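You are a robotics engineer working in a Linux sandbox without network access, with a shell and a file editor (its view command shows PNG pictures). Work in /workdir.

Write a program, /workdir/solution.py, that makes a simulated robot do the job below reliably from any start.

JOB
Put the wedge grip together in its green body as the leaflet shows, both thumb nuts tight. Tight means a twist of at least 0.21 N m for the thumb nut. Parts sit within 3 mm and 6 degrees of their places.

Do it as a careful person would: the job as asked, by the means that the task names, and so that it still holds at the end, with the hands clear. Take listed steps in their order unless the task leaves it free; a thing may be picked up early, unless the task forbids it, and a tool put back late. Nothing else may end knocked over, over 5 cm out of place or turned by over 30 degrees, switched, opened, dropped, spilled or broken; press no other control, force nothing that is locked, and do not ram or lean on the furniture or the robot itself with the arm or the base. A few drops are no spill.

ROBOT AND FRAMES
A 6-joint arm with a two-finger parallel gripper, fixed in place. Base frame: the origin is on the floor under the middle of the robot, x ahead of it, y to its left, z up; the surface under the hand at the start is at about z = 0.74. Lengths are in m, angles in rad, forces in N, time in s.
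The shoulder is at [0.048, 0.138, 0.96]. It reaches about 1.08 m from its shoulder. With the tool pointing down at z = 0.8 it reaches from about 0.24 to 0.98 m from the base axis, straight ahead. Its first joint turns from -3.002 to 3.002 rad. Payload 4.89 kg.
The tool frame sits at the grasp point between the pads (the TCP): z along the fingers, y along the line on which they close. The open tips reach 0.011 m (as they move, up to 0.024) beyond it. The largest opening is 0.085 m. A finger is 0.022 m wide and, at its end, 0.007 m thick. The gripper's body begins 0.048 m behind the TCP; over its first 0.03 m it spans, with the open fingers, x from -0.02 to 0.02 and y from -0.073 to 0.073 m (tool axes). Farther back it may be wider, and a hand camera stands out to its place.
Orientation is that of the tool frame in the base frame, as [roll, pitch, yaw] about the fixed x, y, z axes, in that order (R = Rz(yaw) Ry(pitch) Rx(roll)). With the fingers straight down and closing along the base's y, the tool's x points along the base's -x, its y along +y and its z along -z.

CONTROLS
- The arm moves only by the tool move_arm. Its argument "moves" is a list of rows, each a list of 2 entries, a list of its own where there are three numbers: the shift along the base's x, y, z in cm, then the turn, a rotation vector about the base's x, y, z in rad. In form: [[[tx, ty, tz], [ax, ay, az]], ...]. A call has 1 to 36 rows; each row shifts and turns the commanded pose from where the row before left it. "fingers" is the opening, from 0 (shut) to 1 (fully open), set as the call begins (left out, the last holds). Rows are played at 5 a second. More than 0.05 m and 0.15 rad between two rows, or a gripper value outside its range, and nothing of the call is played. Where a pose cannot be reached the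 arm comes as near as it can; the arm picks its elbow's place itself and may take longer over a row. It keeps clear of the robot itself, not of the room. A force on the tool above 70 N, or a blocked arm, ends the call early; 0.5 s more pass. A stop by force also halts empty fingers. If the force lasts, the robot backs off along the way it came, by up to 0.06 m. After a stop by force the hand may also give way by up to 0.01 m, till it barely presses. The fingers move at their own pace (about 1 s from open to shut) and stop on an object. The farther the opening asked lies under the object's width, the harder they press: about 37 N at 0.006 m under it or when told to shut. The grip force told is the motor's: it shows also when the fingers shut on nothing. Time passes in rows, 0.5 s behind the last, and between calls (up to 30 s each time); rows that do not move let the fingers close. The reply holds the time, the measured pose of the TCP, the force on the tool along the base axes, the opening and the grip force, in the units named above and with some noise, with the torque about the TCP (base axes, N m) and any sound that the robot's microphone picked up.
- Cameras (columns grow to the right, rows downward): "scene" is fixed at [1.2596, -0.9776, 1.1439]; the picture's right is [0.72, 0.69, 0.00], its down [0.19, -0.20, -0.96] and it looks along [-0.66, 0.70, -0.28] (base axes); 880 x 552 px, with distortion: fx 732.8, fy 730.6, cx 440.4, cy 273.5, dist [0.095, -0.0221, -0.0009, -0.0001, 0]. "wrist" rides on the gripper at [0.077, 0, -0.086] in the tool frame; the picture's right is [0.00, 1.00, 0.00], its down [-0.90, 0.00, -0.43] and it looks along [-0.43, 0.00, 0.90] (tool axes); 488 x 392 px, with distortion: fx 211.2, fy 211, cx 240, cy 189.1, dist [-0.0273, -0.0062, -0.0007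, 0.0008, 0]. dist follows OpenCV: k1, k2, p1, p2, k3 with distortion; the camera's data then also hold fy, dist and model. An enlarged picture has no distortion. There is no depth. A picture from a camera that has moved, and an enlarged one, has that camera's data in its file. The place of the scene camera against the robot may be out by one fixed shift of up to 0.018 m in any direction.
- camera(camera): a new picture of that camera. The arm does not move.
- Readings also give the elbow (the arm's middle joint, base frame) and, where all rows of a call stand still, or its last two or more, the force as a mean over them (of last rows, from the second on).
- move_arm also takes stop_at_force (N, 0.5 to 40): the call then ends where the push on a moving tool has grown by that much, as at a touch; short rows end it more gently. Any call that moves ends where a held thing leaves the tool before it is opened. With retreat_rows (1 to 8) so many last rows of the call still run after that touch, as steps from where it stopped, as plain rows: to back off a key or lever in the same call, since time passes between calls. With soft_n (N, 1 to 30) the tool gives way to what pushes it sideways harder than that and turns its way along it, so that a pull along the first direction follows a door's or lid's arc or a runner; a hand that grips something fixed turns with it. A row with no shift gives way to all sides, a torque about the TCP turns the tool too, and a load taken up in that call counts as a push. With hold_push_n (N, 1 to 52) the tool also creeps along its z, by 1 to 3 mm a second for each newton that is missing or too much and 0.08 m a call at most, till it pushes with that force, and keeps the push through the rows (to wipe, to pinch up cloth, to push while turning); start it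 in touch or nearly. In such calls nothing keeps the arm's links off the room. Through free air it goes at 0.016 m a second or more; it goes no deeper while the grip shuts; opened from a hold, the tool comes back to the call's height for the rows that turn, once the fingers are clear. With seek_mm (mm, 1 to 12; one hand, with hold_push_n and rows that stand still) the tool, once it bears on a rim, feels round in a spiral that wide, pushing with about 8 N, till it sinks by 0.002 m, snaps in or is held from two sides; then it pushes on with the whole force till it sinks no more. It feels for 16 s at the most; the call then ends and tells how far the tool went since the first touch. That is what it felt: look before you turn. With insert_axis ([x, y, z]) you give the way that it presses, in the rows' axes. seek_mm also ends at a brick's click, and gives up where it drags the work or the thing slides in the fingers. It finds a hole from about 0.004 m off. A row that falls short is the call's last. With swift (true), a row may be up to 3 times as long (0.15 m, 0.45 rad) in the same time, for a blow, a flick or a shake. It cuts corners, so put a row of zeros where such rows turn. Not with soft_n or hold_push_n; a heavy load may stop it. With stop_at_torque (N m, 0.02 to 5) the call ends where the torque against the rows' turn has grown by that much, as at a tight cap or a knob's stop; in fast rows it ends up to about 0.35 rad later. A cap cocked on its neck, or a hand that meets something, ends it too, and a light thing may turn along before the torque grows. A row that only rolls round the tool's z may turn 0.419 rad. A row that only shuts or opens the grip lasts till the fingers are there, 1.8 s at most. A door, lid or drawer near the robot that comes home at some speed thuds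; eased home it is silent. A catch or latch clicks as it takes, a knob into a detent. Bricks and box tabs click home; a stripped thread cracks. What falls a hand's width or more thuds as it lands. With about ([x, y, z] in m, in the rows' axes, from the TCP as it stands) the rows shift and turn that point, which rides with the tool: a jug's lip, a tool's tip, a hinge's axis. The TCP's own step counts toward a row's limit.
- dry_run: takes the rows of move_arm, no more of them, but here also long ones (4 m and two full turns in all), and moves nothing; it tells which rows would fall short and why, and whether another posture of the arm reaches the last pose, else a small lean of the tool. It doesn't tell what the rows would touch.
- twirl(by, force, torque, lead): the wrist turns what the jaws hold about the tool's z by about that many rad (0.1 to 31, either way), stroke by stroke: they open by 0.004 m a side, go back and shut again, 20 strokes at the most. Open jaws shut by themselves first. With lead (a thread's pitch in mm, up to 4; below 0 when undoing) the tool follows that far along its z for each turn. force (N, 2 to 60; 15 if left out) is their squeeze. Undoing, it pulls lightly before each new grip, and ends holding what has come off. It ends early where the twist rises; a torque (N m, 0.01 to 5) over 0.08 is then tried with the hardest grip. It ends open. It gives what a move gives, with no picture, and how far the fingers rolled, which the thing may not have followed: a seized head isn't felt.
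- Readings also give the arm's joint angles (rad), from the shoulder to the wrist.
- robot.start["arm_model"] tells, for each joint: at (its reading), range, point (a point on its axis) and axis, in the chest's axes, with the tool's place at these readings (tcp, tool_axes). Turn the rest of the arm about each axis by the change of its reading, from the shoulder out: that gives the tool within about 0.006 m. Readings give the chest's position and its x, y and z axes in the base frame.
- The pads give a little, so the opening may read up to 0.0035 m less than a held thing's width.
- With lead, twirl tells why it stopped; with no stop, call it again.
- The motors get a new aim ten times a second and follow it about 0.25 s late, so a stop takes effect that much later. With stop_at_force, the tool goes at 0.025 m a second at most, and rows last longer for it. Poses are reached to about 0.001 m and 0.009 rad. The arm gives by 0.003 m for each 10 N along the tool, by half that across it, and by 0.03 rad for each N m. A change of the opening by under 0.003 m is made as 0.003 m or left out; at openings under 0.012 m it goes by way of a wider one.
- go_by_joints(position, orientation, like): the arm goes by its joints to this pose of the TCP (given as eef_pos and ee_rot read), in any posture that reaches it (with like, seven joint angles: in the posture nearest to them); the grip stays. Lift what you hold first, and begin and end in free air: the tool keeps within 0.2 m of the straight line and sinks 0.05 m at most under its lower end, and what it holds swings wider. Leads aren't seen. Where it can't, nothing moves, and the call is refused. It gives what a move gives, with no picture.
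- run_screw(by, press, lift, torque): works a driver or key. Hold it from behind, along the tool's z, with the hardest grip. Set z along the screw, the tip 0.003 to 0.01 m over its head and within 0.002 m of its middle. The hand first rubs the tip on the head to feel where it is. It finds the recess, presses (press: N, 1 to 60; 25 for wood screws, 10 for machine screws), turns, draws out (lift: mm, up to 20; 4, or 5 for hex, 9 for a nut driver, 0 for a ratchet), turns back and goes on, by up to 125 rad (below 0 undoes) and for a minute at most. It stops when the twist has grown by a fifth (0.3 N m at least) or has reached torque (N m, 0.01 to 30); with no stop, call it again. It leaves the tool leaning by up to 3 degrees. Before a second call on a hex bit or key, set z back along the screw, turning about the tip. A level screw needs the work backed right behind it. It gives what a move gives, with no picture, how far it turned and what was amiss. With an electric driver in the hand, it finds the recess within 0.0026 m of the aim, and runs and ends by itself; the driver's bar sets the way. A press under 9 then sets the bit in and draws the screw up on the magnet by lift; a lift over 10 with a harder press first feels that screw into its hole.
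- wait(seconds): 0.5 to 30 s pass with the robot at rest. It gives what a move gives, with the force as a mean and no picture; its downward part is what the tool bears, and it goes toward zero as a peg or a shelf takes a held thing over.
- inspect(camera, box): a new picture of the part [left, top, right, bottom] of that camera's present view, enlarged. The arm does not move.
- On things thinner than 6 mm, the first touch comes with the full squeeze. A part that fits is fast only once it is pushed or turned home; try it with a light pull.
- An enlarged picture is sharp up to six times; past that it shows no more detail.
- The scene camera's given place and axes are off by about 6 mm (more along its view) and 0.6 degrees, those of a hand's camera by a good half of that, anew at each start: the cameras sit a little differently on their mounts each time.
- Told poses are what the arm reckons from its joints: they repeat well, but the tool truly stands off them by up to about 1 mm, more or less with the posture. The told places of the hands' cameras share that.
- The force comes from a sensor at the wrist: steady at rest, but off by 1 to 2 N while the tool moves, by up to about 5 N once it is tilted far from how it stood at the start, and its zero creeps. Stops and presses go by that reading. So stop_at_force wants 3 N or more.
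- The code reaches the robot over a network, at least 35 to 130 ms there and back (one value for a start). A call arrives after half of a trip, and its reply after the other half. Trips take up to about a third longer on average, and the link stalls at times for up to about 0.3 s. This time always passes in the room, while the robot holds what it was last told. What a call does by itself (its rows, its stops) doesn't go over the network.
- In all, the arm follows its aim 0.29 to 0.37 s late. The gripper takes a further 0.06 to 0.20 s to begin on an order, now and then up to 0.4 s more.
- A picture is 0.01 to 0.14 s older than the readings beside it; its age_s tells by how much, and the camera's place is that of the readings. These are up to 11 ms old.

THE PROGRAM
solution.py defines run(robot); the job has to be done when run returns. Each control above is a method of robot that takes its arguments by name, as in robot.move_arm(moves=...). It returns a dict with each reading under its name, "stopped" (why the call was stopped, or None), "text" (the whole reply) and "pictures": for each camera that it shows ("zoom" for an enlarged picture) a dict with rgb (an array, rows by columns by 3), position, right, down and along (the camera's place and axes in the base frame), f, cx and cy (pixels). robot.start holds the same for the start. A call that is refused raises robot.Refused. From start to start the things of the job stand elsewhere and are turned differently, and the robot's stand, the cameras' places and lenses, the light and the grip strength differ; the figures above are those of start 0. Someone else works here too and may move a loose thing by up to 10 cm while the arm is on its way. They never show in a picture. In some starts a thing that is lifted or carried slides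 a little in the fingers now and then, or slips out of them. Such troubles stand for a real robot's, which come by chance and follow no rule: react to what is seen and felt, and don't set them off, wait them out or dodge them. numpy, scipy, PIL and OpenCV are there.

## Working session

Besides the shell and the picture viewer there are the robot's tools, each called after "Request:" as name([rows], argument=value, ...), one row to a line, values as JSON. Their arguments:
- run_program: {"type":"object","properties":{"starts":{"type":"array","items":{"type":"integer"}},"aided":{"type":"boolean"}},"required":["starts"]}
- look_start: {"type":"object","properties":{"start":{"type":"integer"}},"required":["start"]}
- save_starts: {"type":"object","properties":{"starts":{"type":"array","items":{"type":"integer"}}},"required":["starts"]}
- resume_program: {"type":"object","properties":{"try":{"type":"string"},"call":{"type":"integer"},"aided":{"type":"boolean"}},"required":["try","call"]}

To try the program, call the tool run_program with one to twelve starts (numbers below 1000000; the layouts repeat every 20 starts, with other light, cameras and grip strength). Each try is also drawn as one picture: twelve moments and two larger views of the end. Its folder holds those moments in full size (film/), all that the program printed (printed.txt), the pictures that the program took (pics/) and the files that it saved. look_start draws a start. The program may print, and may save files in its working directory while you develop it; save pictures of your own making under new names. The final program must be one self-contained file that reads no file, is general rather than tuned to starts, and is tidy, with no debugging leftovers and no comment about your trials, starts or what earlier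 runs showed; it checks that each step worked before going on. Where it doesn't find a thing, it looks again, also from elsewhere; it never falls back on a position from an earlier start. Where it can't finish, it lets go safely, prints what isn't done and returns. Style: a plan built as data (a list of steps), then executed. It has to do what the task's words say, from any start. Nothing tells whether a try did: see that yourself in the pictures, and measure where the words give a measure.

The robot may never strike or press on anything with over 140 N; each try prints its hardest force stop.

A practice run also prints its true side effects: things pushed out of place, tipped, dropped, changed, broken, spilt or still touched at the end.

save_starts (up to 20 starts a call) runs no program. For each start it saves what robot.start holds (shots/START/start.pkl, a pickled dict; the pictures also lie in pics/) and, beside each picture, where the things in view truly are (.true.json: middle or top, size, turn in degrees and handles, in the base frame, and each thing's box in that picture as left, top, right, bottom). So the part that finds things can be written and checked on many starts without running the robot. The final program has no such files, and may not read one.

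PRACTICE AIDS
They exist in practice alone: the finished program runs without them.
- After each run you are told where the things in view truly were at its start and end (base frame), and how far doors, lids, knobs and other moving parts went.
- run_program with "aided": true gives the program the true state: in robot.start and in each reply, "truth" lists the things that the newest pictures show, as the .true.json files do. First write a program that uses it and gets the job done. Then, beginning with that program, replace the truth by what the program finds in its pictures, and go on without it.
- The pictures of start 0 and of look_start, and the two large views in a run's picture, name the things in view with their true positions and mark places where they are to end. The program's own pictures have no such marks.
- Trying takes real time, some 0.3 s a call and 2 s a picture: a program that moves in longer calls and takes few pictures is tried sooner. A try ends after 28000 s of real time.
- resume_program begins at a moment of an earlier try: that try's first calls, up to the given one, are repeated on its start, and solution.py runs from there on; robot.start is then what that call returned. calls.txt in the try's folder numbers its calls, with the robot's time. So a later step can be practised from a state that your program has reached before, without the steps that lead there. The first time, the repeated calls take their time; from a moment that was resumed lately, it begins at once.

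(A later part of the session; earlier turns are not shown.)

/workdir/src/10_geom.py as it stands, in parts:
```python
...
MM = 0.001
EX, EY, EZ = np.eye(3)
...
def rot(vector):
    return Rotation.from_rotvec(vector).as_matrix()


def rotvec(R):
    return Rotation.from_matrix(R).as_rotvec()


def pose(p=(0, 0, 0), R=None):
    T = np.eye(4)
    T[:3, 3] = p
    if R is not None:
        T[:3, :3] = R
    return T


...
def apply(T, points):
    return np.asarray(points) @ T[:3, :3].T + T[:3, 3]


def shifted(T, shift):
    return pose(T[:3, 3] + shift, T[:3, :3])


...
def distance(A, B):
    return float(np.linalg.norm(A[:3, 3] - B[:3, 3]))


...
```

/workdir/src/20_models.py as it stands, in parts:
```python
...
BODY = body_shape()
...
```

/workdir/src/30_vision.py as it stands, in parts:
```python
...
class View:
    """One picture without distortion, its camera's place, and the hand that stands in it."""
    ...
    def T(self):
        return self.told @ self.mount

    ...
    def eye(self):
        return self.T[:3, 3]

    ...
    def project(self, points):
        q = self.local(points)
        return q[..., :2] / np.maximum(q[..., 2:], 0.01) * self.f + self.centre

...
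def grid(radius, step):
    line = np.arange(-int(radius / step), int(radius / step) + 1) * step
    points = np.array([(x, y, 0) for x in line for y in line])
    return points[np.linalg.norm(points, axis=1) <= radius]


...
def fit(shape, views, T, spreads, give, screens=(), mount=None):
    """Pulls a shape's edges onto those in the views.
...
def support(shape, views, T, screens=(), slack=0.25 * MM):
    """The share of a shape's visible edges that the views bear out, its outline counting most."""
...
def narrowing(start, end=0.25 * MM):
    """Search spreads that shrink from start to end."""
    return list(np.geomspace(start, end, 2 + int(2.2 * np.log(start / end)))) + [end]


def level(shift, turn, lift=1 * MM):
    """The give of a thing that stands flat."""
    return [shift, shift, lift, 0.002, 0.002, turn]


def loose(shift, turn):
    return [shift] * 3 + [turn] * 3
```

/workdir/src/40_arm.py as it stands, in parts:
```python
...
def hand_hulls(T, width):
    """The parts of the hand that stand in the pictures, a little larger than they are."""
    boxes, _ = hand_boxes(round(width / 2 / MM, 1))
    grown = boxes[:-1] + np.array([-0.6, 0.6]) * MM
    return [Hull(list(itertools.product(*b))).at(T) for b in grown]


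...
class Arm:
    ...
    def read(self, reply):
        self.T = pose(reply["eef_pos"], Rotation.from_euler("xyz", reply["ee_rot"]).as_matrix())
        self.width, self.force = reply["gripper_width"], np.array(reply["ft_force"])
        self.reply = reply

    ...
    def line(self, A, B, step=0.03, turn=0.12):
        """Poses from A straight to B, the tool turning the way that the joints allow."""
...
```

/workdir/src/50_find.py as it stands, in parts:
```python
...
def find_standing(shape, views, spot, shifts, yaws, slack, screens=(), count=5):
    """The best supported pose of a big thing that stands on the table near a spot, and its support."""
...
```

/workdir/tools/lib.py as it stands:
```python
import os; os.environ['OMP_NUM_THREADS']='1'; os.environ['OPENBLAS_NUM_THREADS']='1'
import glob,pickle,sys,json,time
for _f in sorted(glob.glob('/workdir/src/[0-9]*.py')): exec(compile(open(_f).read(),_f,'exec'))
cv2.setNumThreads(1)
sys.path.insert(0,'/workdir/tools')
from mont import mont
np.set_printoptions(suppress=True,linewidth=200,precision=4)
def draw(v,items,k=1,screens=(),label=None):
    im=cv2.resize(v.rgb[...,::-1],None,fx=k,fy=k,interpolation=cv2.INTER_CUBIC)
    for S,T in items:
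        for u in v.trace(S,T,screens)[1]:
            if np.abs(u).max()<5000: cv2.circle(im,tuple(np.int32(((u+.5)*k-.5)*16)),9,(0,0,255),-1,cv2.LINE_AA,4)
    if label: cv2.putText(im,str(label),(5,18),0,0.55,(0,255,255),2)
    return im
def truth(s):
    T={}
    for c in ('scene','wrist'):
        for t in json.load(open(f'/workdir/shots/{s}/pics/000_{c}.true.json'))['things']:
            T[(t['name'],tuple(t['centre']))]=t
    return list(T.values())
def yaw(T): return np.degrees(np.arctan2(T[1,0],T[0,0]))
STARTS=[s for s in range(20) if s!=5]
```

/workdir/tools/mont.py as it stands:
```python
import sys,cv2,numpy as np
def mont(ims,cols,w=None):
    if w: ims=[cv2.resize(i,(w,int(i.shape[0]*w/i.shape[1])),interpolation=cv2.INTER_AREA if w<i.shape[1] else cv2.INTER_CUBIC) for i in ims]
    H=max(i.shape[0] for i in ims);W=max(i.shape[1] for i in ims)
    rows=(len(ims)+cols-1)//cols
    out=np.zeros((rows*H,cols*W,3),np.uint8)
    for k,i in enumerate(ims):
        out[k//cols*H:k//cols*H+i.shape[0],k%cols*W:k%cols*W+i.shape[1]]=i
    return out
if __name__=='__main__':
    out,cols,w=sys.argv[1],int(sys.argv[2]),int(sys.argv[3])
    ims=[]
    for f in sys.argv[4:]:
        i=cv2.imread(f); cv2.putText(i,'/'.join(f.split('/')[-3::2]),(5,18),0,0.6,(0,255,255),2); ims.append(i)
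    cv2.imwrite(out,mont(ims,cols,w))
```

Request:
run_program(starts=[1,2,3,4,6,7,9,10,11,12], aided=true)

```text
start 1: the program ran to its end; ended at 24 s after 24 calls; force stops 0; side effects: none; picture: runs/007_start1/film.png
truly, at the start (base frame, m): pusher block middle [0.774, -0.042, 0.757], turned -31.0 degrees; jaw carrier middle [0.887, 0.086, 0.765], turned -38.0 degrees; toothed jaw middle [0.868, 0.017, 0.767], turned -162.0 degrees; jaw carrier middle [0.9, 0.237, 0.765], turned -8.0 degrees; toothed jaw middle [0.823, 0.053, 0.767], turned -99.0 degrees; guide pin middle [0.463, 0.385, 0.773], turned 135.0 degrees; keeper plate middle [0.578, 0.514, 0.76], turned -45.0 degrees; guide pin middle [0.421, 0.428, 0.773], turned 135.0 degrees; keeper plate middle [0.525, 0.462, 0.76], turned 135.0 degrees; thumb nut middle [0.512, 0.567, 0.758], turned 161.0 degrees; thumb nut middle [0.428, 0.52, 0.758], turned 135.0 degrees; blue t-shirt middle [0.286, 0.617, 0.79], its own corners (two of the hem, then the upper outer ends) [[0.325, 0.519, 0.746], [0.316, 0.553, 0.745], [0.383, 0.577, 0.774], [0.372, 0.569, 0.748]], the middle of its top edge [0.262, 0.671, 0.825], 12% lying open; laundry tub middle [0.288, 0.624, 0.78], turned 135.0 degrees; pin board middle [0.484, 0.492, 0.754], turned 135.0 degrees; wedge grip leaflet middle [0.47, 0.138, 0.873], turned 136.0 degrees
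truly, at the end (base frame, m): pusher block middle [0.774, -0.042, 0.757], turned -31.0 degrees; jaw carrier middle [0.887, 0.086, 0.765], turned -38.0 degrees; toothed jaw middle [0.868, 0.017, 0.767], turned -162.0 degrees; jaw carrier middle [0.9, 0.237, 0.765], turned -8.0 degrees; toothed jaw middle [0.823, 0.053, 0.767], turned -99.0 degrees; guide pin middle [0.463, 0.385, 0.773], turned 135.0 degrees; keeper plate middle [0.578, 0.514, 0.76], turned -45.0 degrees; guide pin middle [0.421, 0.428, 0.773], turned 135.0 degrees; keeper plate middle [0.525, 0.462, 0.76], turned 135.0 degrees; thumb nut middle [0.512, 0.567, 0.758], turned 161.0 degrees; thumb nut middle [0.428, 0.52, 0.758], turned 135.0 degrees; pin board middle [0.484, 0.492, 0.754], turned 135.0 degrees; blue t-shirt middle [0.286, 0.617, 0.79], its own corners (two of the hem, then the upper outer ends) [[0.325, 0.519, 0.746], [0.316, 0.553, 0.745], [0.383, 0.577, 0.774], [0.372, 0.569, 0.748]], the middle of its top edge [0.262, 0.671, 0.825], 12% lying open; laundry tub middle [0.288, 0.624, 0.78], turned 135.0 degrees; grip body middle [0.671, 0.318, 0.774], turned 135.0 degrees; wedge grip leaflet middle [0.47, 0.138, 0.873], turned 136.0 degrees
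None 2 5.4
None 2 9.0
None 2 12.6
None 2 16.2
None 2 19.4
no route
None 2 23.5

start 2: the program ran to its end; ended at 25 s after 24 calls; force stops 0; side effects: none; picture: runs/007_start2/film.png
truly, at the start (base frame, m): pusher block middle [0.517, -0.286, 0.75], turned -176.0 degrees; jaw carrier middle [0.578, -0.463, 0.765], turned -90.0 degrees; toothed jaw middle [0.402, -0.391, 0.759], turned 98.0 degrees; jaw carrier middle [0.675, -0.388, 0.765], turned -74.0 degrees; toothed jaw middle [0.612, -0.576, 0.759], turned 103.0 degrees; guide pin middle [0.5, 0.045, 0.773], turned 90.0 degrees; keeper plate middle [0.672, 0.055, 0.76], turned -90.0 degrees; guide pin middle [0.5, 0.105, 0.773], turned 90.0 degrees; keeper plate middle [0.598, 0.055, 0.76], turned 90.0 degrees; thumb nut middle [0.645, 0.177, 0.758], turned -102.0 degrees; thumb nut middle [0.564, 0.181, 0.758], turned 103.0 degrees; grip body middle [0.599, -0.15, 0.774], turned 90.0 degrees; pin board middle [0.59, 0.105, 0.754], turned 90.0 degrees; wedge grip leaflet middle [0.331, -0.121, 0.873], turned 92.0 degrees
truly, at the end (base frame, m): pusher block middle [0.517, -0.286, 0.75], turned -176.0 degrees; jaw carrier middle [0.578, -0.463, 0.765], turned -90.0 degrees; toothed jaw middle [0.402, -0.391, 0.759], turned 98.0 degrees; jaw carrier middle [0.675, -0.388, 0.765], turned -74.0 degrees; toothed jaw middle [0.612, -0.576, 0.759], turned 103.0 degrees; guide pin middle [0.5, 0.045, 0.773], turned 90.0 degrees; keeper plate middle [0.672, 0.055, 0.76], turned -90.0 degrees; guide pin middle [0.5, 0.105, 0.773], turned 90.0 degrees; keeper plate middle [0.598, 0.055, 0.76], turned 90.0 degrees; thumb nut middle [0.645, 0.177, 0.758], turned -102.0 degrees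; thumb nut middle [0.564, 0.181, 0.758], turned 103.0 degrees; pin board middle [0.59, 0.105, 0.754], turned 90.0 degrees; blue t-shirt middle [0.539, 0.334, 0.79], its own corners (two of the hem, then the upper outer ends) [[0.497, 0.238, 0.746], [0.515, 0.268, 0.745], [0.579, 0.237, 0.774], [0.565, 0.239, 0.748]], the middle of its top edge [0.56, 0.39, 0.825], 12% lying open; laundry tub middle [0.545, 0.338, 0.78], turned 90.0 degrees; grip body middle [0.599, -0.15, 0.774], turned 90.0 degrees; wedge grip leaflet middle [0.331, -0.121, 0.873], turned 92.0 degrees
None 2 6.6
None 2 10.3
None 2 13.9
None 2 17.6
None 2 20.7
no route
None 2 24.9

start 3: the program ran to its end; ended at 33 s after 30 calls; force stops 0; side effects: none; picture: runs/007_start3/film.png
truly, at the start (base frame, m): pusher block middle [0.688, 0.195, 0.765], turned 124.0 degrees; jaw carrier middle [0.786, 0.118, 0.765], turned -56.0 degrees; toothed jaw middle [0.576, 0.206, 0.759], turned -139.0 degrees; jaw carrier middle [0.942, 0.171, 0.759], turned 47.0 degrees; toothed jaw middle [0.798, 0.223, 0.767], turned -75.0 degrees; guide pin middle [0.357, 0.421, 0.773], turned 135.0 degrees; keeper plate middle [0.472, 0.55, 0.76], turned -45.0 degrees; guide pin middle [0.315, 0.463, 0.773], turned 135.0 degrees; keeper plate middle [0.419, 0.497, 0.76], turned 135.0 degrees; thumb nut middle [0.394, 0.605, 0.758], turned 116.0 degrees; thumb nut middle [0.33, 0.567, 0.758], turned 91.0 degrees; wedge grip leaflet middle [0.371, 0.171, 0.873], turned 134.0 degrees; grip body middle [0.565, 0.353, 0.774], turned 135.0 degrees; jaw board middle [0.764, 0.172, 0.744], turned 124.0 degrees
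truly, at the end (base frame, m): pusher block middle [0.688, 0.195, 0.765], turned 124.0 degrees; jaw carrier middle [0.786, 0.118, 0.765], turned -56.0 degrees; toothed jaw middle [0.576, 0.206, 0.759], turned -139.0 degrees; jaw carrier middle [0.942, 0.171, 0.759], turned 47.0 degrees; toothed jaw middle [0.798, 0.223, 0.767], turned -75.0 degrees; guide pin middle [0.357, 0.421, 0.773], turned 135.0 degrees; keeper plate middle [0.472, 0.55, 0.76], turned -45.0 degrees; guide pin middle [0.315, 0.463, 0.773], turned 135.0 degrees; keeper plate middle [0.419, 0.497, 0.76], turned 135.0 degrees; thumb nut middle [0.394, 0.605, 0.758], turned 116.0 degrees; thumb nut middle [0.33, 0.567, 0.758], turned 91.0 degrees; pin board middle [0.378, 0.527, 0.754], turned 135.0 degrees; blue t-shirt middle [0.18, 0.652, 0.79], its own corners (two of the hem, then the upper outer ends) [[0.219, 0.555, 0.746], [0.21, 0.589, 0.745], [0.277, 0.612, 0.774], [0.266, 0.604, 0.748]], the middle of its top edge [0.156, 0.707, 0.825], 12% lying open; laundry tub middle [0.182, 0.66, 0.78], turned 135.0 degrees; grip body middle [0.565, 0.353, 0.774], turned 135.0 degrees; wedge grip leaflet middle [0.371, 0.171, 0.873], turned 134.0 degrees
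None 2 5.6
None 2 9.3
None 2 13.0
None 2 16.6
None 2 19.9
None 2 25.2
None 2 31.7

start 4: the program ran to its end; ended at 24 s after 24 calls; force stops 0; side effects: none; picture: runs/007_start4/film.png
truly, at the start (base frame, m): pusher block middle [0.618, 0.222, 0.757], turned 116.0 degrees; jaw carrier middle [0.842, 0.117, 0.765], turned -45.0 degrees; toothed jaw middle [0.872, 0.027, 0.759], turned 26.0 degrees; jaw carrier middle [0.859, 0.24, 0.765], turned 108.0 degrees; toothed jaw middle [0.607, -0.041, 0.759], turned 53.0 degrees; guide pin middle [0.428, 0.421, 0.773], turned 135.0 degrees; keeper plate middle [0.542, 0.55, 0.76], turned -45.0 degrees; guide pin middle [0.385, 0.463, 0.773], turned 135.0 degrees; keeper plate middle [0.49, 0.497, 0.76], turned 135.0 degrees; thumb nut middle [0.441, 0.613, 0.758], turned 17.0 degrees; thumb nut middle [0.392, 0.555, 0.758], turned 135.0 degrees; wedge grip leaflet middle [0.443, 0.168, 0.873], turned 133.0 degrees; grip body middle [0.636, 0.353, 0.774], turned 135.0 degrees; pin board middle [0.449, 0.527, 0.754], turned 135.0 degrees; jaw board middle [0.81, 0.166, 0.744], turned 135.0 degrees
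truly, at the end (base frame, m): pusher block middle [0.618, 0.222, 0.757], turned 116.0 degrees; jaw carrier middle [0.842, 0.117, 0.765], turned -45.0 degrees; toothed jaw middle [0.872, 0.027, 0.759], turned 26.0 degrees; jaw carrier middle [0.859, 0.24, 0.765], turned 108.0 degrees; toothed jaw middle [0.607, -0.041, 0.759], turned 53.0 degrees; guide pin middle [0.428, 0.421, 0.773], turned 135.0 degrees; keeper plate middle [0.542, 0.55, 0.76], turned -45.0 degrees; guide pin middle [0.385, 0.463, 0.773], turned 135.0 degrees; keeper plate middle [0.49, 0.497, 0.76], turned 135.0 degrees; thumb nut middle [0.441, 0.613, 0.758], turned 17.0 degrees; thumb nut middle [0.392, 0.555, 0.758], turned 135.0 degrees; pin board middle [0.449, 0.527, 0.754], turned 135.0 degrees; blue t-shirt middle [0.251, 0.652, 0.79], its own corners (two of the hem, then the upper outer ends) [[0.289, 0.555, 0.746], [0.281, 0.589, 0.745], [0.348, 0.612, 0.774], [0.337, 0.604, 0.748]], the middle of its top edge [0.226, 0.707, 0.825], 12% lying open; laundry tub middle [0.252, 0.66, 0.78], turned 135.0 degrees; grip body middle [0.636, 0.353, 0.774], turned 135.0 degrees; wedge grip leaflet middle [0.443, 0.168, 0.873], turned 133.0 degrees
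None 2 5.5
None 2 9.0
None 2 12.6
None 2 16.2
None 2 19.4
no route
None 2 23.5

start 6: the program ran to its end; ended at 27 s after 24 calls; force stops 0; side effects: none; picture: runs/007_start6/film.png
truly, at the start (base frame, m): pusher block middle [0.347, -0.551, 0.757], turned 85.0 degrees; jaw carrier middle [0.574, -0.577, 0.765], turned -92.0 degrees; toothed jaw middle [0.533, -0.467, 0.767], turned 154.0 degrees; jaw carrier middle [0.731, -0.51, 0.762], turned -17.0 degrees; toothed jaw middle [0.745, -0.636, 0.759], turned 134.0 degrees; guide pin middle [0.5, -0.055, 0.773], turned 90.0 degrees; keeper plate middle [0.672, -0.045, 0.76], turned -90.0 degrees; guide pin middle [0.5, 0.005, 0.773], turned 90.0 degrees; keeper plate middle [0.598, -0.045, 0.76], turned 90.0 degrees; thumb nut middle [0.66, 0.065, 0.758], turned 90.0 degrees; thumb nut middle [0.611, 0.065, 0.758], turned -147.0 degrees; pin board middle [0.59, 0.005, 0.754], turned 90.0 degrees; grip body middle [0.599, -0.25, 0.774], turned 90.0 degrees; wedge grip leaflet middle [0.345, -0.27, 0.873], turned 89.0 degrees; blue t-shirt middle [0.539, 0.234, 0.79], its own corners (two of the hem, then the upper outer ends) [[0.497, 0.138, 0.746], [0.515, 0.168, 0.745], [0.579, 0.137, 0.774], [0.565, 0.139, 0.748]], the middle of its top edge [0.56, 0.29, 0.825], 12% lying open; laundry tub middle [0.545, 0.238, 0.78], turned 90.0 degrees
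truly, at the end (base frame, m): pusher block middle [0.347, -0.551, 0.757], turned 85.0 degrees; jaw carrier middle [0.574, -0.577, 0.765], turned -92.0 degrees; toothed jaw middle [0.533, -0.467, 0.767], turned 154.0 degrees; jaw carrier middle [0.731, -0.51, 0.762], turned -17.0 degrees; toothed jaw middle [0.745, -0.636, 0.759], turned 134.0 degrees; guide pin middle [0.5, -0.055, 0.773], turned 90.0 degrees; keeper plate middle [0.672, -0.045, 0.76], turned -90.0 degrees; guide pin middle [0.5, 0.005, 0.773], turned 90.0 degrees; keeper plate middle [0.598, -0.045, 0.76], turned 90.0 degrees; thumb nut middle [0.66, 0.065, 0.758], turned 90.0 degrees; thumb nut middle [0.611, 0.065, 0.758], turned -147.0 degrees; pin board middle [0.59, 0.005, 0.754], turned 90.0 degrees; blue t-shirt middle [0.539, 0.234, 0.79], its own corners (two of the hem, then the upper outer ends) [[0.497, 0.138, 0.746], [0.515, 0.168, 0.745], [0.579, 0.137, 0.774], [0.565, 0.139, 0.748]], the middle of its top edge [0.56, 0.29, 0.825], 12% lying open; laundry tub middle [0.545, 0.238, 0.78], turned 90.0 degrees; grip body middle [0.599, -0.25, 0.774], turned 90.0 degrees; wedge grip leaflet middle [0.345, -0.27, 0.873], turned 89.0 degrees
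None 2 6.8
None 2 10.6
None 2 14.3
None 2 18.0
None 2 21.6
no route
None 2 26.2

start 7: the program ran to its end; ended at 32 s after 30 calls; force stops 0; side effects: none; picture: runs/007_start7/film.png
truly, at the start (base frame, m): pusher block middle [0.478, -0.302, 0.765], turned 75.0 degrees; jaw carrier middle [0.565, -0.413, 0.765], turned -93.0 degrees; toothed jaw middle [0.759, -0.322, 0.759], turned 83.0 degrees; jaw carrier middle [0.652, -0.334, 0.765], turned -32.0 degrees; toothed jaw middle [0.628, -0.502, 0.759], turned 129.0 degrees; guide pin middle [0.499, 0.1, 0.773], turned 88.0 degrees; keeper plate middle [0.671, 0.103, 0.76], turned -92.0 degrees; guide pin middle [0.502, 0.16, 0.773], turned 88.0 degrees; keeper plate middle [0.597, 0.106, 0.76], turned 88.0 degrees; thumb nut middle [0.654, 0.179, 0.758], turned 56.0 degrees; thumb nut middle [0.588, 0.233, 0.758], turned -11.0 degrees; pin board middle [0.592, 0.156, 0.754], turned 88.0 degrees; grip body middle [0.599, -0.1, 0.774], turned 90.0 degrees; wedge grip leaflet middle [0.365, -0.135, 0.873], turned 88.0 degrees; blue t-shirt middle [0.539, 0.383, 0.79], its own corners (two of the hem, then the upper outer ends) [[0.497, 0.287, 0.746], [0.515, 0.318, 0.745], [0.579, 0.287, 0.774], [0.565, 0.288, 0.748]], the middle of its top edge [0.56, 0.439, 0.825], 12% lying open; laundry tub middle [0.545, 0.388, 0.78], turned 90.0 degrees
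truly, at the end (base frame, m): pusher block middle [0.478, -0.302, 0.765], turned 75.0 degrees; jaw carrier middle [0.565, -0.413, 0.765], turned -93.0 degrees; toothed jaw middle [0.759, -0.322, 0.759], turned 83.0 degrees; jaw carrier middle [0.652, -0.334, 0.765], turned -32.0 degrees; toothed jaw middle [0.628, -0.502, 0.759], turned 129.0 degrees; guide pin middle [0.499, 0.1, 0.773], turned 88.0 degrees; keeper plate middle [0.671, 0.103, 0.76], turned -92.0 degrees; guide pin middle [0.502, 0.16, 0.773], turned 88.0 degrees; keeper plate middle [0.597, 0.106, 0.76], turned 88.0 degrees; thumb nut middle [0.654, 0.179, 0.758], turned 56.0 degrees; thumb nut middle [0.588, 0.233, 0.758], turned -11.0 degrees; pin board middle [0.592, 0.156, 0.754], turned 88.0 degrees; blue t-shirt middle [0.539, 0.383, 0.79], its own corners (two of the hem, then the upper outer ends) [[0.497, 0.287, 0.746], [0.515, 0.318, 0.745], [0.579, 0.287, 0.774], [0.565, 0.288, 0.748]], the middle of its top edge [0.56, 0.439, 0.825], 12% lying open; laundry tub middle [0.545, 0.388, 0.78], turned 90.0 degrees; grip body middle [0.599, -0.1, 0.774], turned 90.0 degrees; wedge grip leaflet middle [0.365, -0.135, 0.873], turned 88.0 degrees
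None 2 6.4
None 2 9.9
None 2 13.5
None 2 17.0
None 2 20.1
None 2 25.1
None 2 31.3

start 9: the program ran to its end; ended at 26 s after 24 calls; force stops 0; side effects: none; picture: runs/007_start9/film.png
truly, at the start (base frame, m): pusher block middle [0.747, 0.222, 0.765], turned -107.0 degrees; jaw carrier middle [0.877, 0.152, 0.765], turned -45.0 degrees; toothed jaw middle [0.924, 0.28, 0.767], turned -162.0 degrees; jaw carrier middle [0.936, 0.052, 0.757], turned -166.0 degrees; toothed jaw middle [0.802, 0.123, 0.767], turned 71.0 degrees; guide pin middle [0.463, 0.456, 0.773], turned 135.0 degrees; keeper plate middle [0.578, 0.585, 0.76], turned -45.0 degrees; guide pin middle [0.421, 0.499, 0.773], turned 135.0 degrees; keeper plate middle [0.525, 0.532, 0.76], turned 135.0 degrees; thumb nut middle [0.491, 0.654, 0.758], turned 135.0 degrees; thumb nut middle [0.428, 0.591, 0.758], turned 135.0 degrees; wedge grip leaflet middle [0.483, 0.209, 0.873], turned 133.0 degrees; jaw board middle [0.845, 0.202, 0.744], turned 135.0 degrees
truly, at the end (base frame, m): pusher block middle [0.747, 0.222, 0.765], turned -107.0 degrees; jaw carrier middle [0.877, 0.152, 0.765], turned -45.0 degrees; toothed jaw middle [0.924, 0.28, 0.767], turned -162.0 degrees; jaw carrier middle [0.936, 0.052, 0.757], turned -166.0 degrees; toothed jaw middle [0.802, 0.123, 0.767], turned 71.0 degrees; guide pin middle [0.463, 0.456, 0.773], turned 135.0 degrees; keeper plate middle [0.578, 0.585, 0.76], turned -45.0 degrees; guide pin middle [0.421, 0.499, 0.773], turned 135.0 degrees; keeper plate middle [0.525, 0.532, 0.76], turned 135.0 degrees; thumb nut middle [0.491, 0.654, 0.758], turned 135.0 degrees; thumb nut middle [0.428, 0.591, 0.758], turned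 135.0 degrees; pin board middle [0.484, 0.562, 0.754], turned 135.0 degrees; blue t-shirt middle [0.286, 0.688, 0.79], its own corners (two of the hem, then the upper outer ends) [[0.325, 0.59, 0.746], [0.316, 0.624, 0.745], [0.383, 0.648, 0.774], [0.372, 0.639, 0.748]], the middle of its top edge [0.262, 0.742, 0.825], 12% lying open; laundry tub middle [0.288, 0.695, 0.78], turned 135.0 degrees; grip body middle [0.671, 0.389, 0.774], turned 135.0 degrees; wedge grip leaflet middle [0.483, 0.209, 0.873], turned 133.0 degrees
None 4 6.2
None 2 9.9
None 2 13.6
None 2 17.2
None 2 20.6
no route
None 2 24.9

start 10: the program ran to its end; ended at 26 s after 24 calls; force stops 0; side effects: none; picture: runs/007_start10/film.png
truly, at the start (base frame, m): pusher block middle [0.679, 0.152, 0.75], turned 39.0 degrees; jaw carrier middle [0.842, 0.046, 0.765], turned -45.0 degrees; toothed jaw middle [0.892, 0.207, 0.765], turned 140.0 degrees; jaw carrier middle [0.918, -0.021, 0.757], turned -6.0 degrees; toothed jaw middle [0.961, 0.187, 0.759], turned -130.0 degrees; guide pin middle [0.428, 0.35, 0.773], turned 135.0 degrees; keeper plate middle [0.542, 0.479, 0.76], turned -45.0 degrees; guide pin middle [0.385, 0.392, 0.773], turned 135.0 degrees; keeper plate middle [0.49, 0.426, 0.76], turned 135.0 degrees; thumb nut middle [0.421, 0.527, 0.758], turned -72.0 degrees; thumb nut middle [0.392, 0.484, 0.758], turned 135.0 degrees; blue t-shirt middle [0.251, 0.581, 0.79], its own corners (two of the hem, then the upper outer ends) [[0.289, 0.484, 0.746], [0.281, 0.518, 0.745], [0.348, 0.542, 0.774], [0.337, 0.533, 0.748]], the middle of its top edge [0.226, 0.636, 0.825], 12% lying open; laundry tub middle [0.252, 0.589, 0.78], turned 135.0 degrees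; pin board middle [0.449, 0.456, 0.754], turned 135.0 degrees
truly, at the end (base frame, m): pusher block middle [0.679, 0.152, 0.75], turned 39.0 degrees; jaw carrier middle [0.842, 0.046, 0.765], turned -45.0 degrees; toothed jaw middle [0.892, 0.207, 0.765], turned 140.0 degrees; jaw carrier middle [0.918, -0.021, 0.757], turned -6.0 degrees; toothed jaw middle [0.961, 0.187, 0.759], turned -130.0 degrees; guide pin middle [0.428, 0.35, 0.773], turned 135.0 degrees; keeper plate middle [0.542, 0.479, 0.76], turned -45.0 degrees; guide pin middle [0.385, 0.392, 0.773], turned 135.0 degrees; keeper plate middle [0.49, 0.426, 0.76], turned 135.0 degrees; thumb nut middle [0.421, 0.527, 0.758], turned -72.0 degrees; thumb nut middle [0.392, 0.484, 0.758], turned 135.0 degrees; pin board middle [0.449, 0.456, 0.754], turned 135.0 degrees; blue t-shirt middle [0.251, 0.581, 0.79], its own corners (two of the hem, then the upper outer ends) [[0.289, 0.484, 0.746], [0.281, 0.518, 0.745], [0.348, 0.542, 0.774], [0.337, 0.533, 0.748]], the middle of its top edge [0.226, 0.636, 0.825], 12% lying open; laundry tub middle [0.252, 0.589, 0.78], turned 135.0 degrees; grip body middle [0.636, 0.282, 0.774], turned 135.0 degrees; wedge grip leaflet middle [0.444, 0.114, 0.873], turned 134.0 degrees
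None 2 5.7
None 2 9.4
None 2 13.2
None 2 17.0
None 2 20.5
no route
None 2 25.2

start 11: the program ran to its end; ended at 25 s after 24 calls; force stops 0; side effects: none; picture: runs/007_start11/film.png
truly, at the start (base frame, m): pusher block middle [0.792, 0.15, 0.765], turned 147.0 degrees; jaw carrier middle [0.889, 0.192, 0.765], turned -33.0 degrees; toothed jaw middle [1.009, 0.316, 0.748], turned 60.0 degrees; jaw carrier middle [0.74, 0.061, 0.757], turned 63.0 degrees; toothed jaw middle [0.725, 0.26, 0.748], turned -5.0 degrees; guide pin middle [0.428, 0.492, 0.773], turned 135.0 degrees; keeper plate middle [0.542, 0.62, 0.76], turned -45.0 degrees; guide pin middle [0.385, 0.534, 0.773], turned 135.0 degrees; keeper plate middle [0.49, 0.568, 0.76], turned 135.0 degrees; thumb nut middle [0.471, 0.663, 0.758], turned 65.0 degrees; thumb nut middle [0.392, 0.626, 0.758], turned 135.0 degrees; wedge grip leaflet middle [0.432, 0.265, 0.873], turned 131.0 degrees; blue t-shirt middle [0.251, 0.723, 0.79], its own corners (two of the hem, then the upper outer ends) [[0.289, 0.626, 0.746], [0.28, 0.659, 0.745], [0.347, 0.683, 0.774], [0.337, 0.675, 0.748]], the middle of its top edge [0.226, 0.777, 0.825], 12% lying open; pin board middle [0.449, 0.598, 0.754], turned 135.0 degrees; laundry tub middle [0.252, 0.73, 0.78], turned 135.0 degrees
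truly, at the end (base frame, m): pusher block middle [0.792, 0.15, 0.765], turned 147.0 degrees; jaw carrier middle [0.889, 0.192, 0.765], turned -33.0 degrees; toothed jaw middle [1.009, 0.316, 0.748], turned 60.0 degrees; jaw carrier middle [0.74, 0.061, 0.757], turned 63.0 degrees; toothed jaw middle [0.725, 0.26, 0.748], turned -5.0 degrees; guide pin middle [0.428, 0.492, 0.773], turned 135.0 degrees; keeper plate middle [0.542, 0.62, 0.76], turned -45.0 degrees; guide pin middle [0.385, 0.534, 0.773], turned 135.0 degrees; keeper plate middle [0.49, 0.568, 0.76], turned 135.0 degrees; thumb nut middle [0.471, 0.663, 0.758], turned 65.0 degrees; thumb nut middle [0.392, 0.626, 0.758], turned 135.0 degrees; pin board middle [0.449, 0.598, 0.754], turned 135.0 degrees; blue t-shirt middle [0.251, 0.723, 0.79], its own corners (two of the hem, then the upper outer ends) [[0.289, 0.626, 0.746], [0.28, 0.659, 0.745], [0.347, 0.683, 0.774], [0.337, 0.675, 0.748]], the middle of its top edge [0.226, 0.777, 0.825], 12% lying open; laundry tub middle [0.252, 0.73, 0.78], turned 135.0 degrees; grip body middle [0.636, 0.424, 0.774], turned 135.0 degrees; wedge grip leaflet middle [0.432, 0.265, 0.873], turned 131.0 degrees
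None 2 5.4
None 2 9.1
None 2 12.7
None 2 16.4
None 2 19.8
no route
None 2 24.2

start 12: the program ran to its end; ended at 26 s after 27 calls; force stops 0; side effects: none; picture: runs/007_start12/film.png
truly, at the start (base frame, m): pusher block middle [0.633, 0.11, 0.765], turned -35.0 degrees; jaw carrier middle [0.771, 0.117, 0.765], turned -45.0 degrees; toothed jaw middle [0.853, 0.29, 0.759], turned 77.0 degrees; jaw carrier middle [0.806, 0.207, 0.765], turned 93.0 degrees; toothed jaw middle [0.935, 0.178, 0.759], turned 10.0 degrees; guide pin middle [0.357, 0.421, 0.773], turned 135.0 degrees; keeper plate middle [0.472, 0.55, 0.76], turned -45.0 degrees; guide pin middle [0.315, 0.463, 0.773], turned 135.0 degrees; keeper plate middle [0.419, 0.497, 0.76], turned 135.0 degrees; thumb nut middle [0.385, 0.619, 0.758], turned 135.0 degrees; thumb nut middle [0.327, 0.587, 0.758], turned -56.0 degrees; wedge grip leaflet middle [0.374, 0.17, 0.873], turned 136.0 degrees; grip body middle [0.565, 0.353, 0.774], turned 135.0 degrees; jaw board middle [0.739, 0.166, 0.744], turned 135.0 degrees; pin board middle [0.378, 0.527, 0.754], turned 135.0 degrees
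truly, at the end (base frame, m): pusher block middle [0.633, 0.11, 0.765], turned -35.0 degrees; jaw carrier middle [0.771, 0.117, 0.765], turned -45.0 degrees; toothed jaw middle [0.853, 0.29, 0.759], turned 77.0 degrees; jaw carrier middle [0.806, 0.207, 0.765], turned 93.0 degrees; toothed jaw middle [0.935, 0.178, 0.759], turned 10.0 degrees; guide pin middle [0.357, 0.421, 0.773], turned 135.0 degrees; keeper plate middle [0.472, 0.55, 0.76], turned -45.0 degrees; guide pin middle [0.315, 0.463, 0.773], turned 135.0 degrees; keeper plate middle [0.419, 0.497, 0.76], turned 135.0 degrees; thumb nut middle [0.385, 0.619, 0.758], turned 135.0 degrees; thumb nut middle [0.327, 0.587, 0.758], turned -56.0 degrees; yellow duster middle [0.977, 0.009, 0.756], its own corners [[0.96, 0.029, 0.74], [0.888, 0.009, 0.757], [0.979, -0.076, 0.711], [1.046, 0.05, 0.741]], 24% lying open; jaw board middle [0.739, 0.166, 0.744], turned 135.0 degrees
None 2 5.5
None 2 9.1
None 2 12.7
None 2 16.2
None 2 19.4
None 4 24.9
no route
```

```bash
cd /workdir; cat > tools/showlog.py <<'E'
import sys,pickle,cv2,numpy as np
sys.path.insert(0,'tools')
from mont import mont
L=pickle.load(open(sys.argv[1],'rb'))
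if len(sys.argv)==2:
    print([(i,l['tag']) for i,l in enumerate(L)])
else:
    ims=[]
    for i in (sys.argv[4:] or map(str,range(len(L)))):
        im=cv2.cvtColor(L[int(i)]['pic']['rgb'],cv2.COLOR_RGB2BGR).copy(); cv2.putText(im,i+' '+L[int(i)]['tag'],(5,18),0,0.6,(0,255,255),2); ims.append(im)
    cv2.imwrite('view/a.png',mont(ims,int(sys.argv[2]),int(sys.argv[3])))
E
python tools/showlog.py runs/006_start8/log.pkl 5 400
```

```text
(no output)
```

View /workdir/view/a.png

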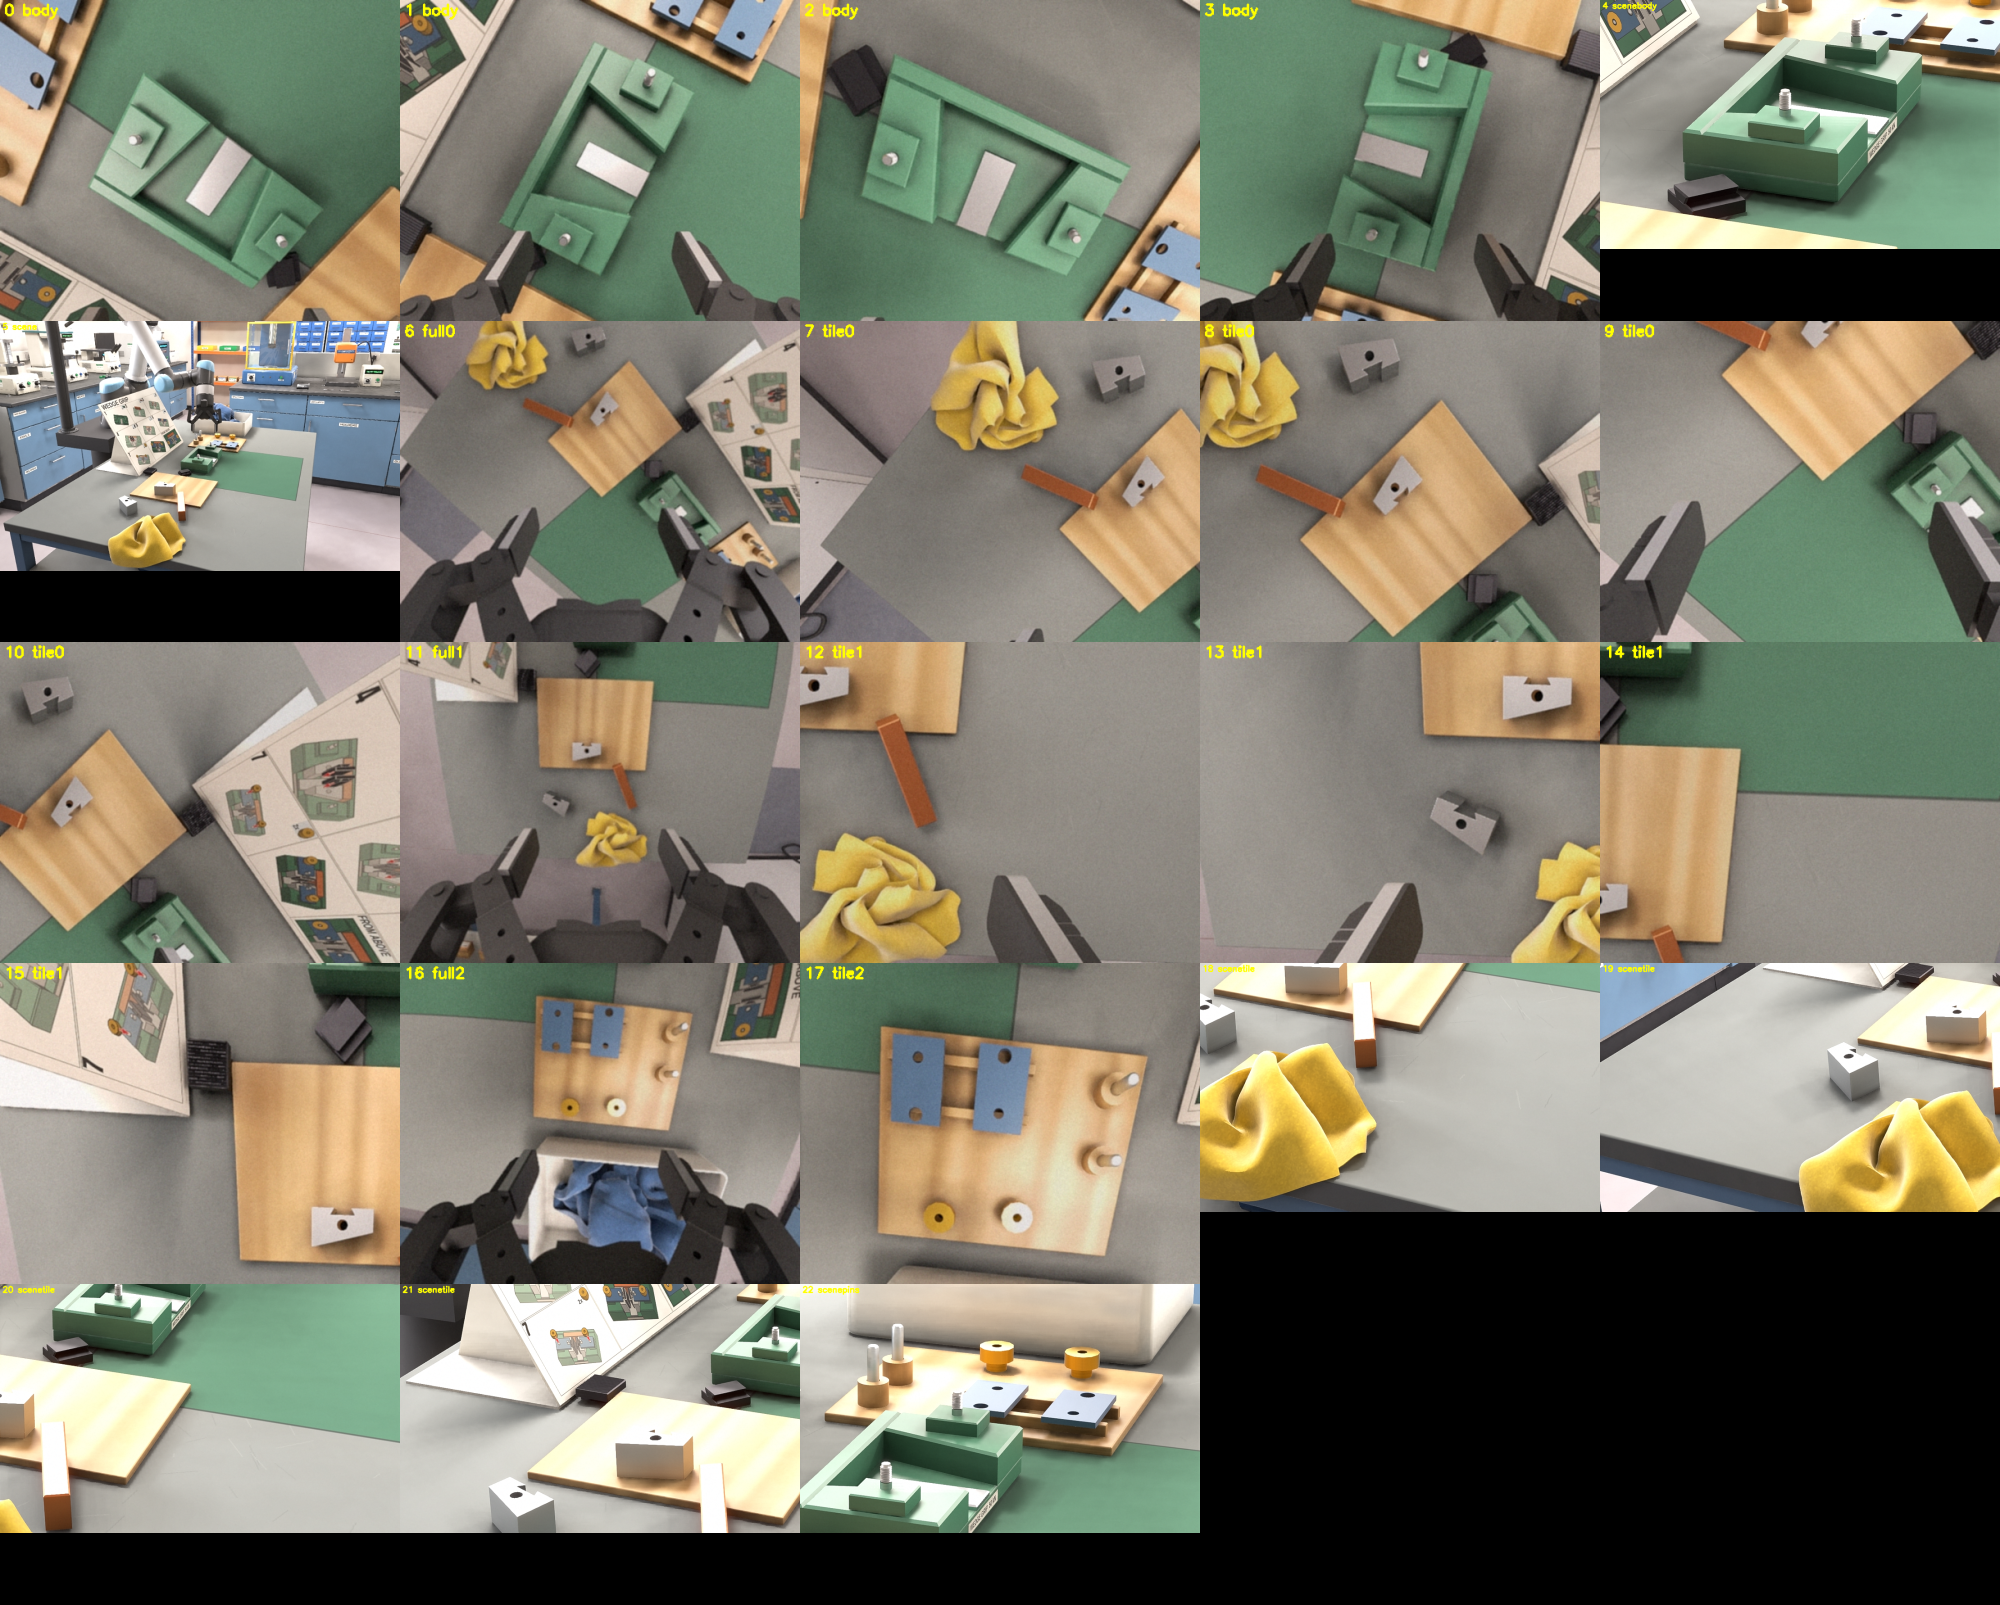

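```bash
cd /workdir; cat >> tools/lib.py <<'E'
def load_log(s):
    f=sorted(glob.glob(f'/workdir/runs/00[678]_start{s}/log.pkl'))[-1]
    L=pickle.load(open(f,'rb')); mounts={'wrist':np.eye(4),'scene':np.eye(4)}
    tr={}
    for l in L:
        l['v']=View(l['pic'],mounts[l['cam']],hand_hulls(l['T'],l['w']))
        for t in l['truth'] or []: tr[(t['name'],tuple(t['centre']))]=t
    return L,mounts,list(tr.values())
def tpose(t): return pose([*t['centre'][:2],0.74],rot(EZ*np.radians(t['yaw'])))
def calibrated(s):
    L,mounts,tr=load_log(s)
    B0=tpose([t for t in tr if t['name']=='grip body'][0])
    vs=[l['v'] for l in L if l['tag']=='body']
    B=fit(BODY,vs,B0,narrowing(.005)+[.00025]*2,level(.02,.1,.01),mount=mounts['wrist'])
    sv=[l['v'] for l in L if l['tag']=='scenebody']
    G,_=find_standing(BODY,sv,B[:3,3],grid(.05,.003),[np.radians(yaw(B))],.002,count=1)
    G=fit(BODY,sv,G,narrowing(.002),loose(.02,.02))
    m=mounts['scene']; told=sv[0].told
    m[:3,3]=told[:3,:3].T@(B[:3,3]-G[:3,3])
    fit(BODY,sv,B,narrowing(.002),loose(1e-5,1e-5),mount=m)
    return L,mounts,tr,B,B0
LOGS=[0,1,2,3,4,6,7,8,9,10,11,12]
E
cat > tools/t_cal.py <<'E'
exec(open('tools/lib.py').read())
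for s in LOGS:
    t=time.time()
    L,mounts,tr,B,B0=calibrated(s)
    vs=[l['v'] for l in L if l['tag']=='body']; sv=[l['v'] for l in L if l['tag']=='scenebody']
    m=mounts['wrist']; ms=mounts['scene']
    ind=[fit(BODY,[v],B,narrowing(.001),loose(.01,.05)) for v in vs]
    print(s,((B-B0)[:3,3]*1e3).round(1),round(yaw(B)-yaw(B0),2),'m',(m[:3,3]*1e3).round(1),np.degrees(rotvec(m[:3,:3])).round(2),'sup',[round(float(support(BODY,[v],B)),2) for v in vs+sv],'dev',[round(distance(i,B)*1e3,1) for i in ind],'sc',(ms[:3,3]*1e3).round(0),np.degrees(rotvec(ms[:3,:3])).round(1),round(time.time()-t,1))
E
python tools/t_cal.py
```

```text
0 [ 0.6  0.2 -0.3] 0.24 m [-0.4 -0.1  4.4] [-0.28  0.01 -0.04] sup [0.67, 0.69, 0.77, 0.69, 0.85] dev [0.2, 0.1, 0.2, 0.1] sc [-1.  9.  9.] [ 0.7  0.  -0.6] 1.6
1 [ 0.6 -0.2  0.4] 0.51 m [-1.8 -0.2  3. ] [ 0.31  0.06 -0.3 ] sup [0.73, 0.7, 0.78, 0.74, 0.8] dev [0.2, 0.1, 0.1, 0.2] sc [ 1.  2. -4.] [-0.1 -0.6 -0.2] 1.6
2 [0.2 0.2 0.4] 0.1 m [ 0.1 -1.9 -3.3] [-0.04  0.15 -0.04] sup [0.73, 0.77, 0.81, 0.74, 0.83] dev [0.1, 0.1, 0.2, 0.1] sc [-1.  9.  1.] [-0.  -0.1  0.4] 1.5
3 [0.3 0.5 0.3] -0.09 m [ 2.1 -1.1 -2.2] [-0.34  0.14 -0.12] sup [0.79, 0.79, 0.83, 0.76, 0.83] dev [0.0, 0.2, 0.2, 0.3] sc [-1. 10.  8.] [ 0.  -0.2 -0.3] 1.6
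4 [ 0.2  0.6 -0.3] 0.01 m [-2.3 -4.1 -1.3] [-0.23 -0.04  0.06] sup [0.68, 0.66, 0.72, 0.65, 0.86] dev [0.2, 0.2, 0.2, 0.3] sc [ 2.  8. 17.] [-1.  -0.3  0. ] 1.6
6 [ 0.5 -0.7  0.4] 0.06 m [0.4 1.1 3.2] [0.27 0.15 0.19] sup [0.72, 0.75, 0.79, 0.75, 0.81] dev [0.3, 0.2, 0.3, 0.0] sc [4. 4. 8.] [-0.2  0.1 -0.2] 1.6
7 [ 1.2 -0.3  0.3] 0.21 m [-2.  -0.5  6. ] [ 0.07 -0.07 -0.11] sup [0.72, 0.69, 0.8, 0.7, 0.81] dev [0.1, 0.2, 0.1, 0.2] sc [4. 4. 6.] [ 0.4 -0.7  0. ] 1.6
8 [0.8 1.  1.4] 0.09 m [-0.3 -1.9 -1.4] [ 0.05 -0.36 -0.13] sup [0.72, 0.68, 0.77, 0.72, 0.83] dev [0.2, 0.2, 0.2, 0.2] sc [-1.  9.  6.] [-0.2 -0.2 -0.2] 1.5
9 [0.8 0.2 0.4] 0.08 m [-0.5 -1.5 -2.5] [-0.03 -0.14 -0.43] sup [0.68, 0.69, 0.77, 0.69, 0.79] dev [0.2, 0.2, 0.1, 0.2] sc [-1. 11.  8.] [-0.6 -0.1  0.3] 1.5
10 [ 0.5 -0.1  0.9] -0.04 m [2.  2.1 0.6] [-0.19 -0.2  -0.35] sup [0.74, 0.74, 0.82, 0.78, 0.78] dev [0.0, 0.2, 0.1, 0.1] sc [ 2. 11.  3.] [ 0.  -0.1 -0.3] 1.5
11 [-0.3  0.1  0.1] 0.26 m [-1.9  1.9  7. ] [-0.13  0.11 -0.11] sup [0.8, 0.76, 0.78, 0.78, 0.81] dev [0.3, 0.3, 0.2, 0.1] sc [1. 1. 6.] [ 0.3  0.2 -0.7] 1.6
12 [ 0.5 -0.3  0.6] 0.07 m [ 0.6 -0.7  4.1] [-0.07  0.35 -0.25] sup [0.77, 0.76, 0.76, 0.71, 0.85] dev [0.3, 0.1, 0.2, 0.3] sc [2. 7. 9.] [-0.4  0.5 -0.2] 1.5
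```

```bash
cd /workdir; cat > tools/t_leaf.py <<'E'
exec(open('tools/lib.py').read())
ims=[]
def ortho(v,T,x0,x1,y0,y1,k):
    X,Y=np.meshgrid(np.arange(x0,x1,1/k),np.arange(y1,y0,-1/k))
    P=apply(T,np.dstack([X,Y,0*X]).reshape(-1,3)*MM)
    u=v.project(P).reshape(*X.shape,2).astype(np.float32)
    im=cv2.remap(v.rgb[...,::-1],u,None,cv2.INTER_CUBIC)
    st=20
    for x in range(int(np.ceil(x0/st))*st,x1,st):
        cv2.line(im,(int((x-x0)*k),0),(int((x-x0)*k),8),(0,0,255)); cv2.putText(im,str(x),(int((x-x0)*k)-10,20),0,.33,(0,0,255))
    for y in range(int(np.ceil(y0/st))*st,y1,st):
        cv2.line(im,(0,int((y1-y)*k)),(8,int((y1-y)*k)),(0,0,255)); cv2.putText(im,str(y),(10,int((y1-y)*k)+3),0,.33,(0,0,255))
    return im
# triangulate the leaflet plane: photo-consistency over lean and foot
for s in (3,4,8):
    L,mounts,tr,B,B0=calibrated(s)
    T=tpose([t for t in tr if 'leaflet' in t['name']][0])
    sv=[l['v'] for l in L if l['tag']=='scene'][0]; wv=[l['v'] for l in L if l['tag']=='full0'][0]
    best=[]
    X,Y=np.meshgrid(np.arange(-200,0,2.),np.arange(10,290,2.))
    for lean in np.arange(22,36,1.):
        for y0 in np.arange(-106,-84,2.):
            P=apply(T@pose((0,y0*MM,0),rot(-np.radians(lean)*EX)),np.dstack([X,0*X,Y]).reshape(-1,3)*MM)
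            a,b=[cv2.remap(v.tone.sum(2),v.project(P).reshape(*X.shape,2).astype(np.float32),None,cv2.INTER_LINEAR) for v in (sv,wv)]
            a,b=[cv2.GaussianBlur(i,(0,0),1)-cv2.GaussianBlur(i,(0,0),5) for i in (a,b)]
            best.append((np.corrcoef(a.ravel(),b.ravel())[0,1],lean,y0))
    print(s,sorted(best)[-3:])
    _,lean,y0=max(best)
    if s!=8: ims.append(ortho(sv,T@pose((0,y0*MM,0),rot(np.radians(90-lean)*EX)),-240,240,-20,340,1.6))
    if s==8:
        v=[l['v'] for l in L if l['tag']=='tile2'][0]
        P=tpose([t for t in tr if 'pin board' in t['name']][0])
        for z in (.008,.018): ims.append(ortho(v,shifted(P,z*EZ),-110,110,-135,135,2.2))
cv2.imwrite('view/a.png',mont(ims,2))
E
python tools/t_leaf.py
```

```text
3 [(np.float64(0.15684684483897776), np.float64(29.0), np.float64(-96.0)), (np.float64(0.16186891509842208), np.float64(30.0), np.float64(-98.0)), (np.float64(0.162083158741047), np.float64(31.0), np.float64(-100.0))]
4 [(np.float64(0.2958417459564376), np.float64(27.0), np.float64(-100.0)), (np.float64(0.2961744851508289), np.float64(30.0), np.float64(-106.0)), (np.float64(0.2967830446319963), np.float64(28.0), np.float64(-102.0))]
8 [(np.float64(0.30737562097880156), np.float64(34.0), np.float64(-106.0)), (np.float64(0.32077526342426793), np.float64(32.0), np.float64(-106.0)), (np.float64(0.32157255701090226), np.float64(33.0), np.float64(-106.0))]
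```

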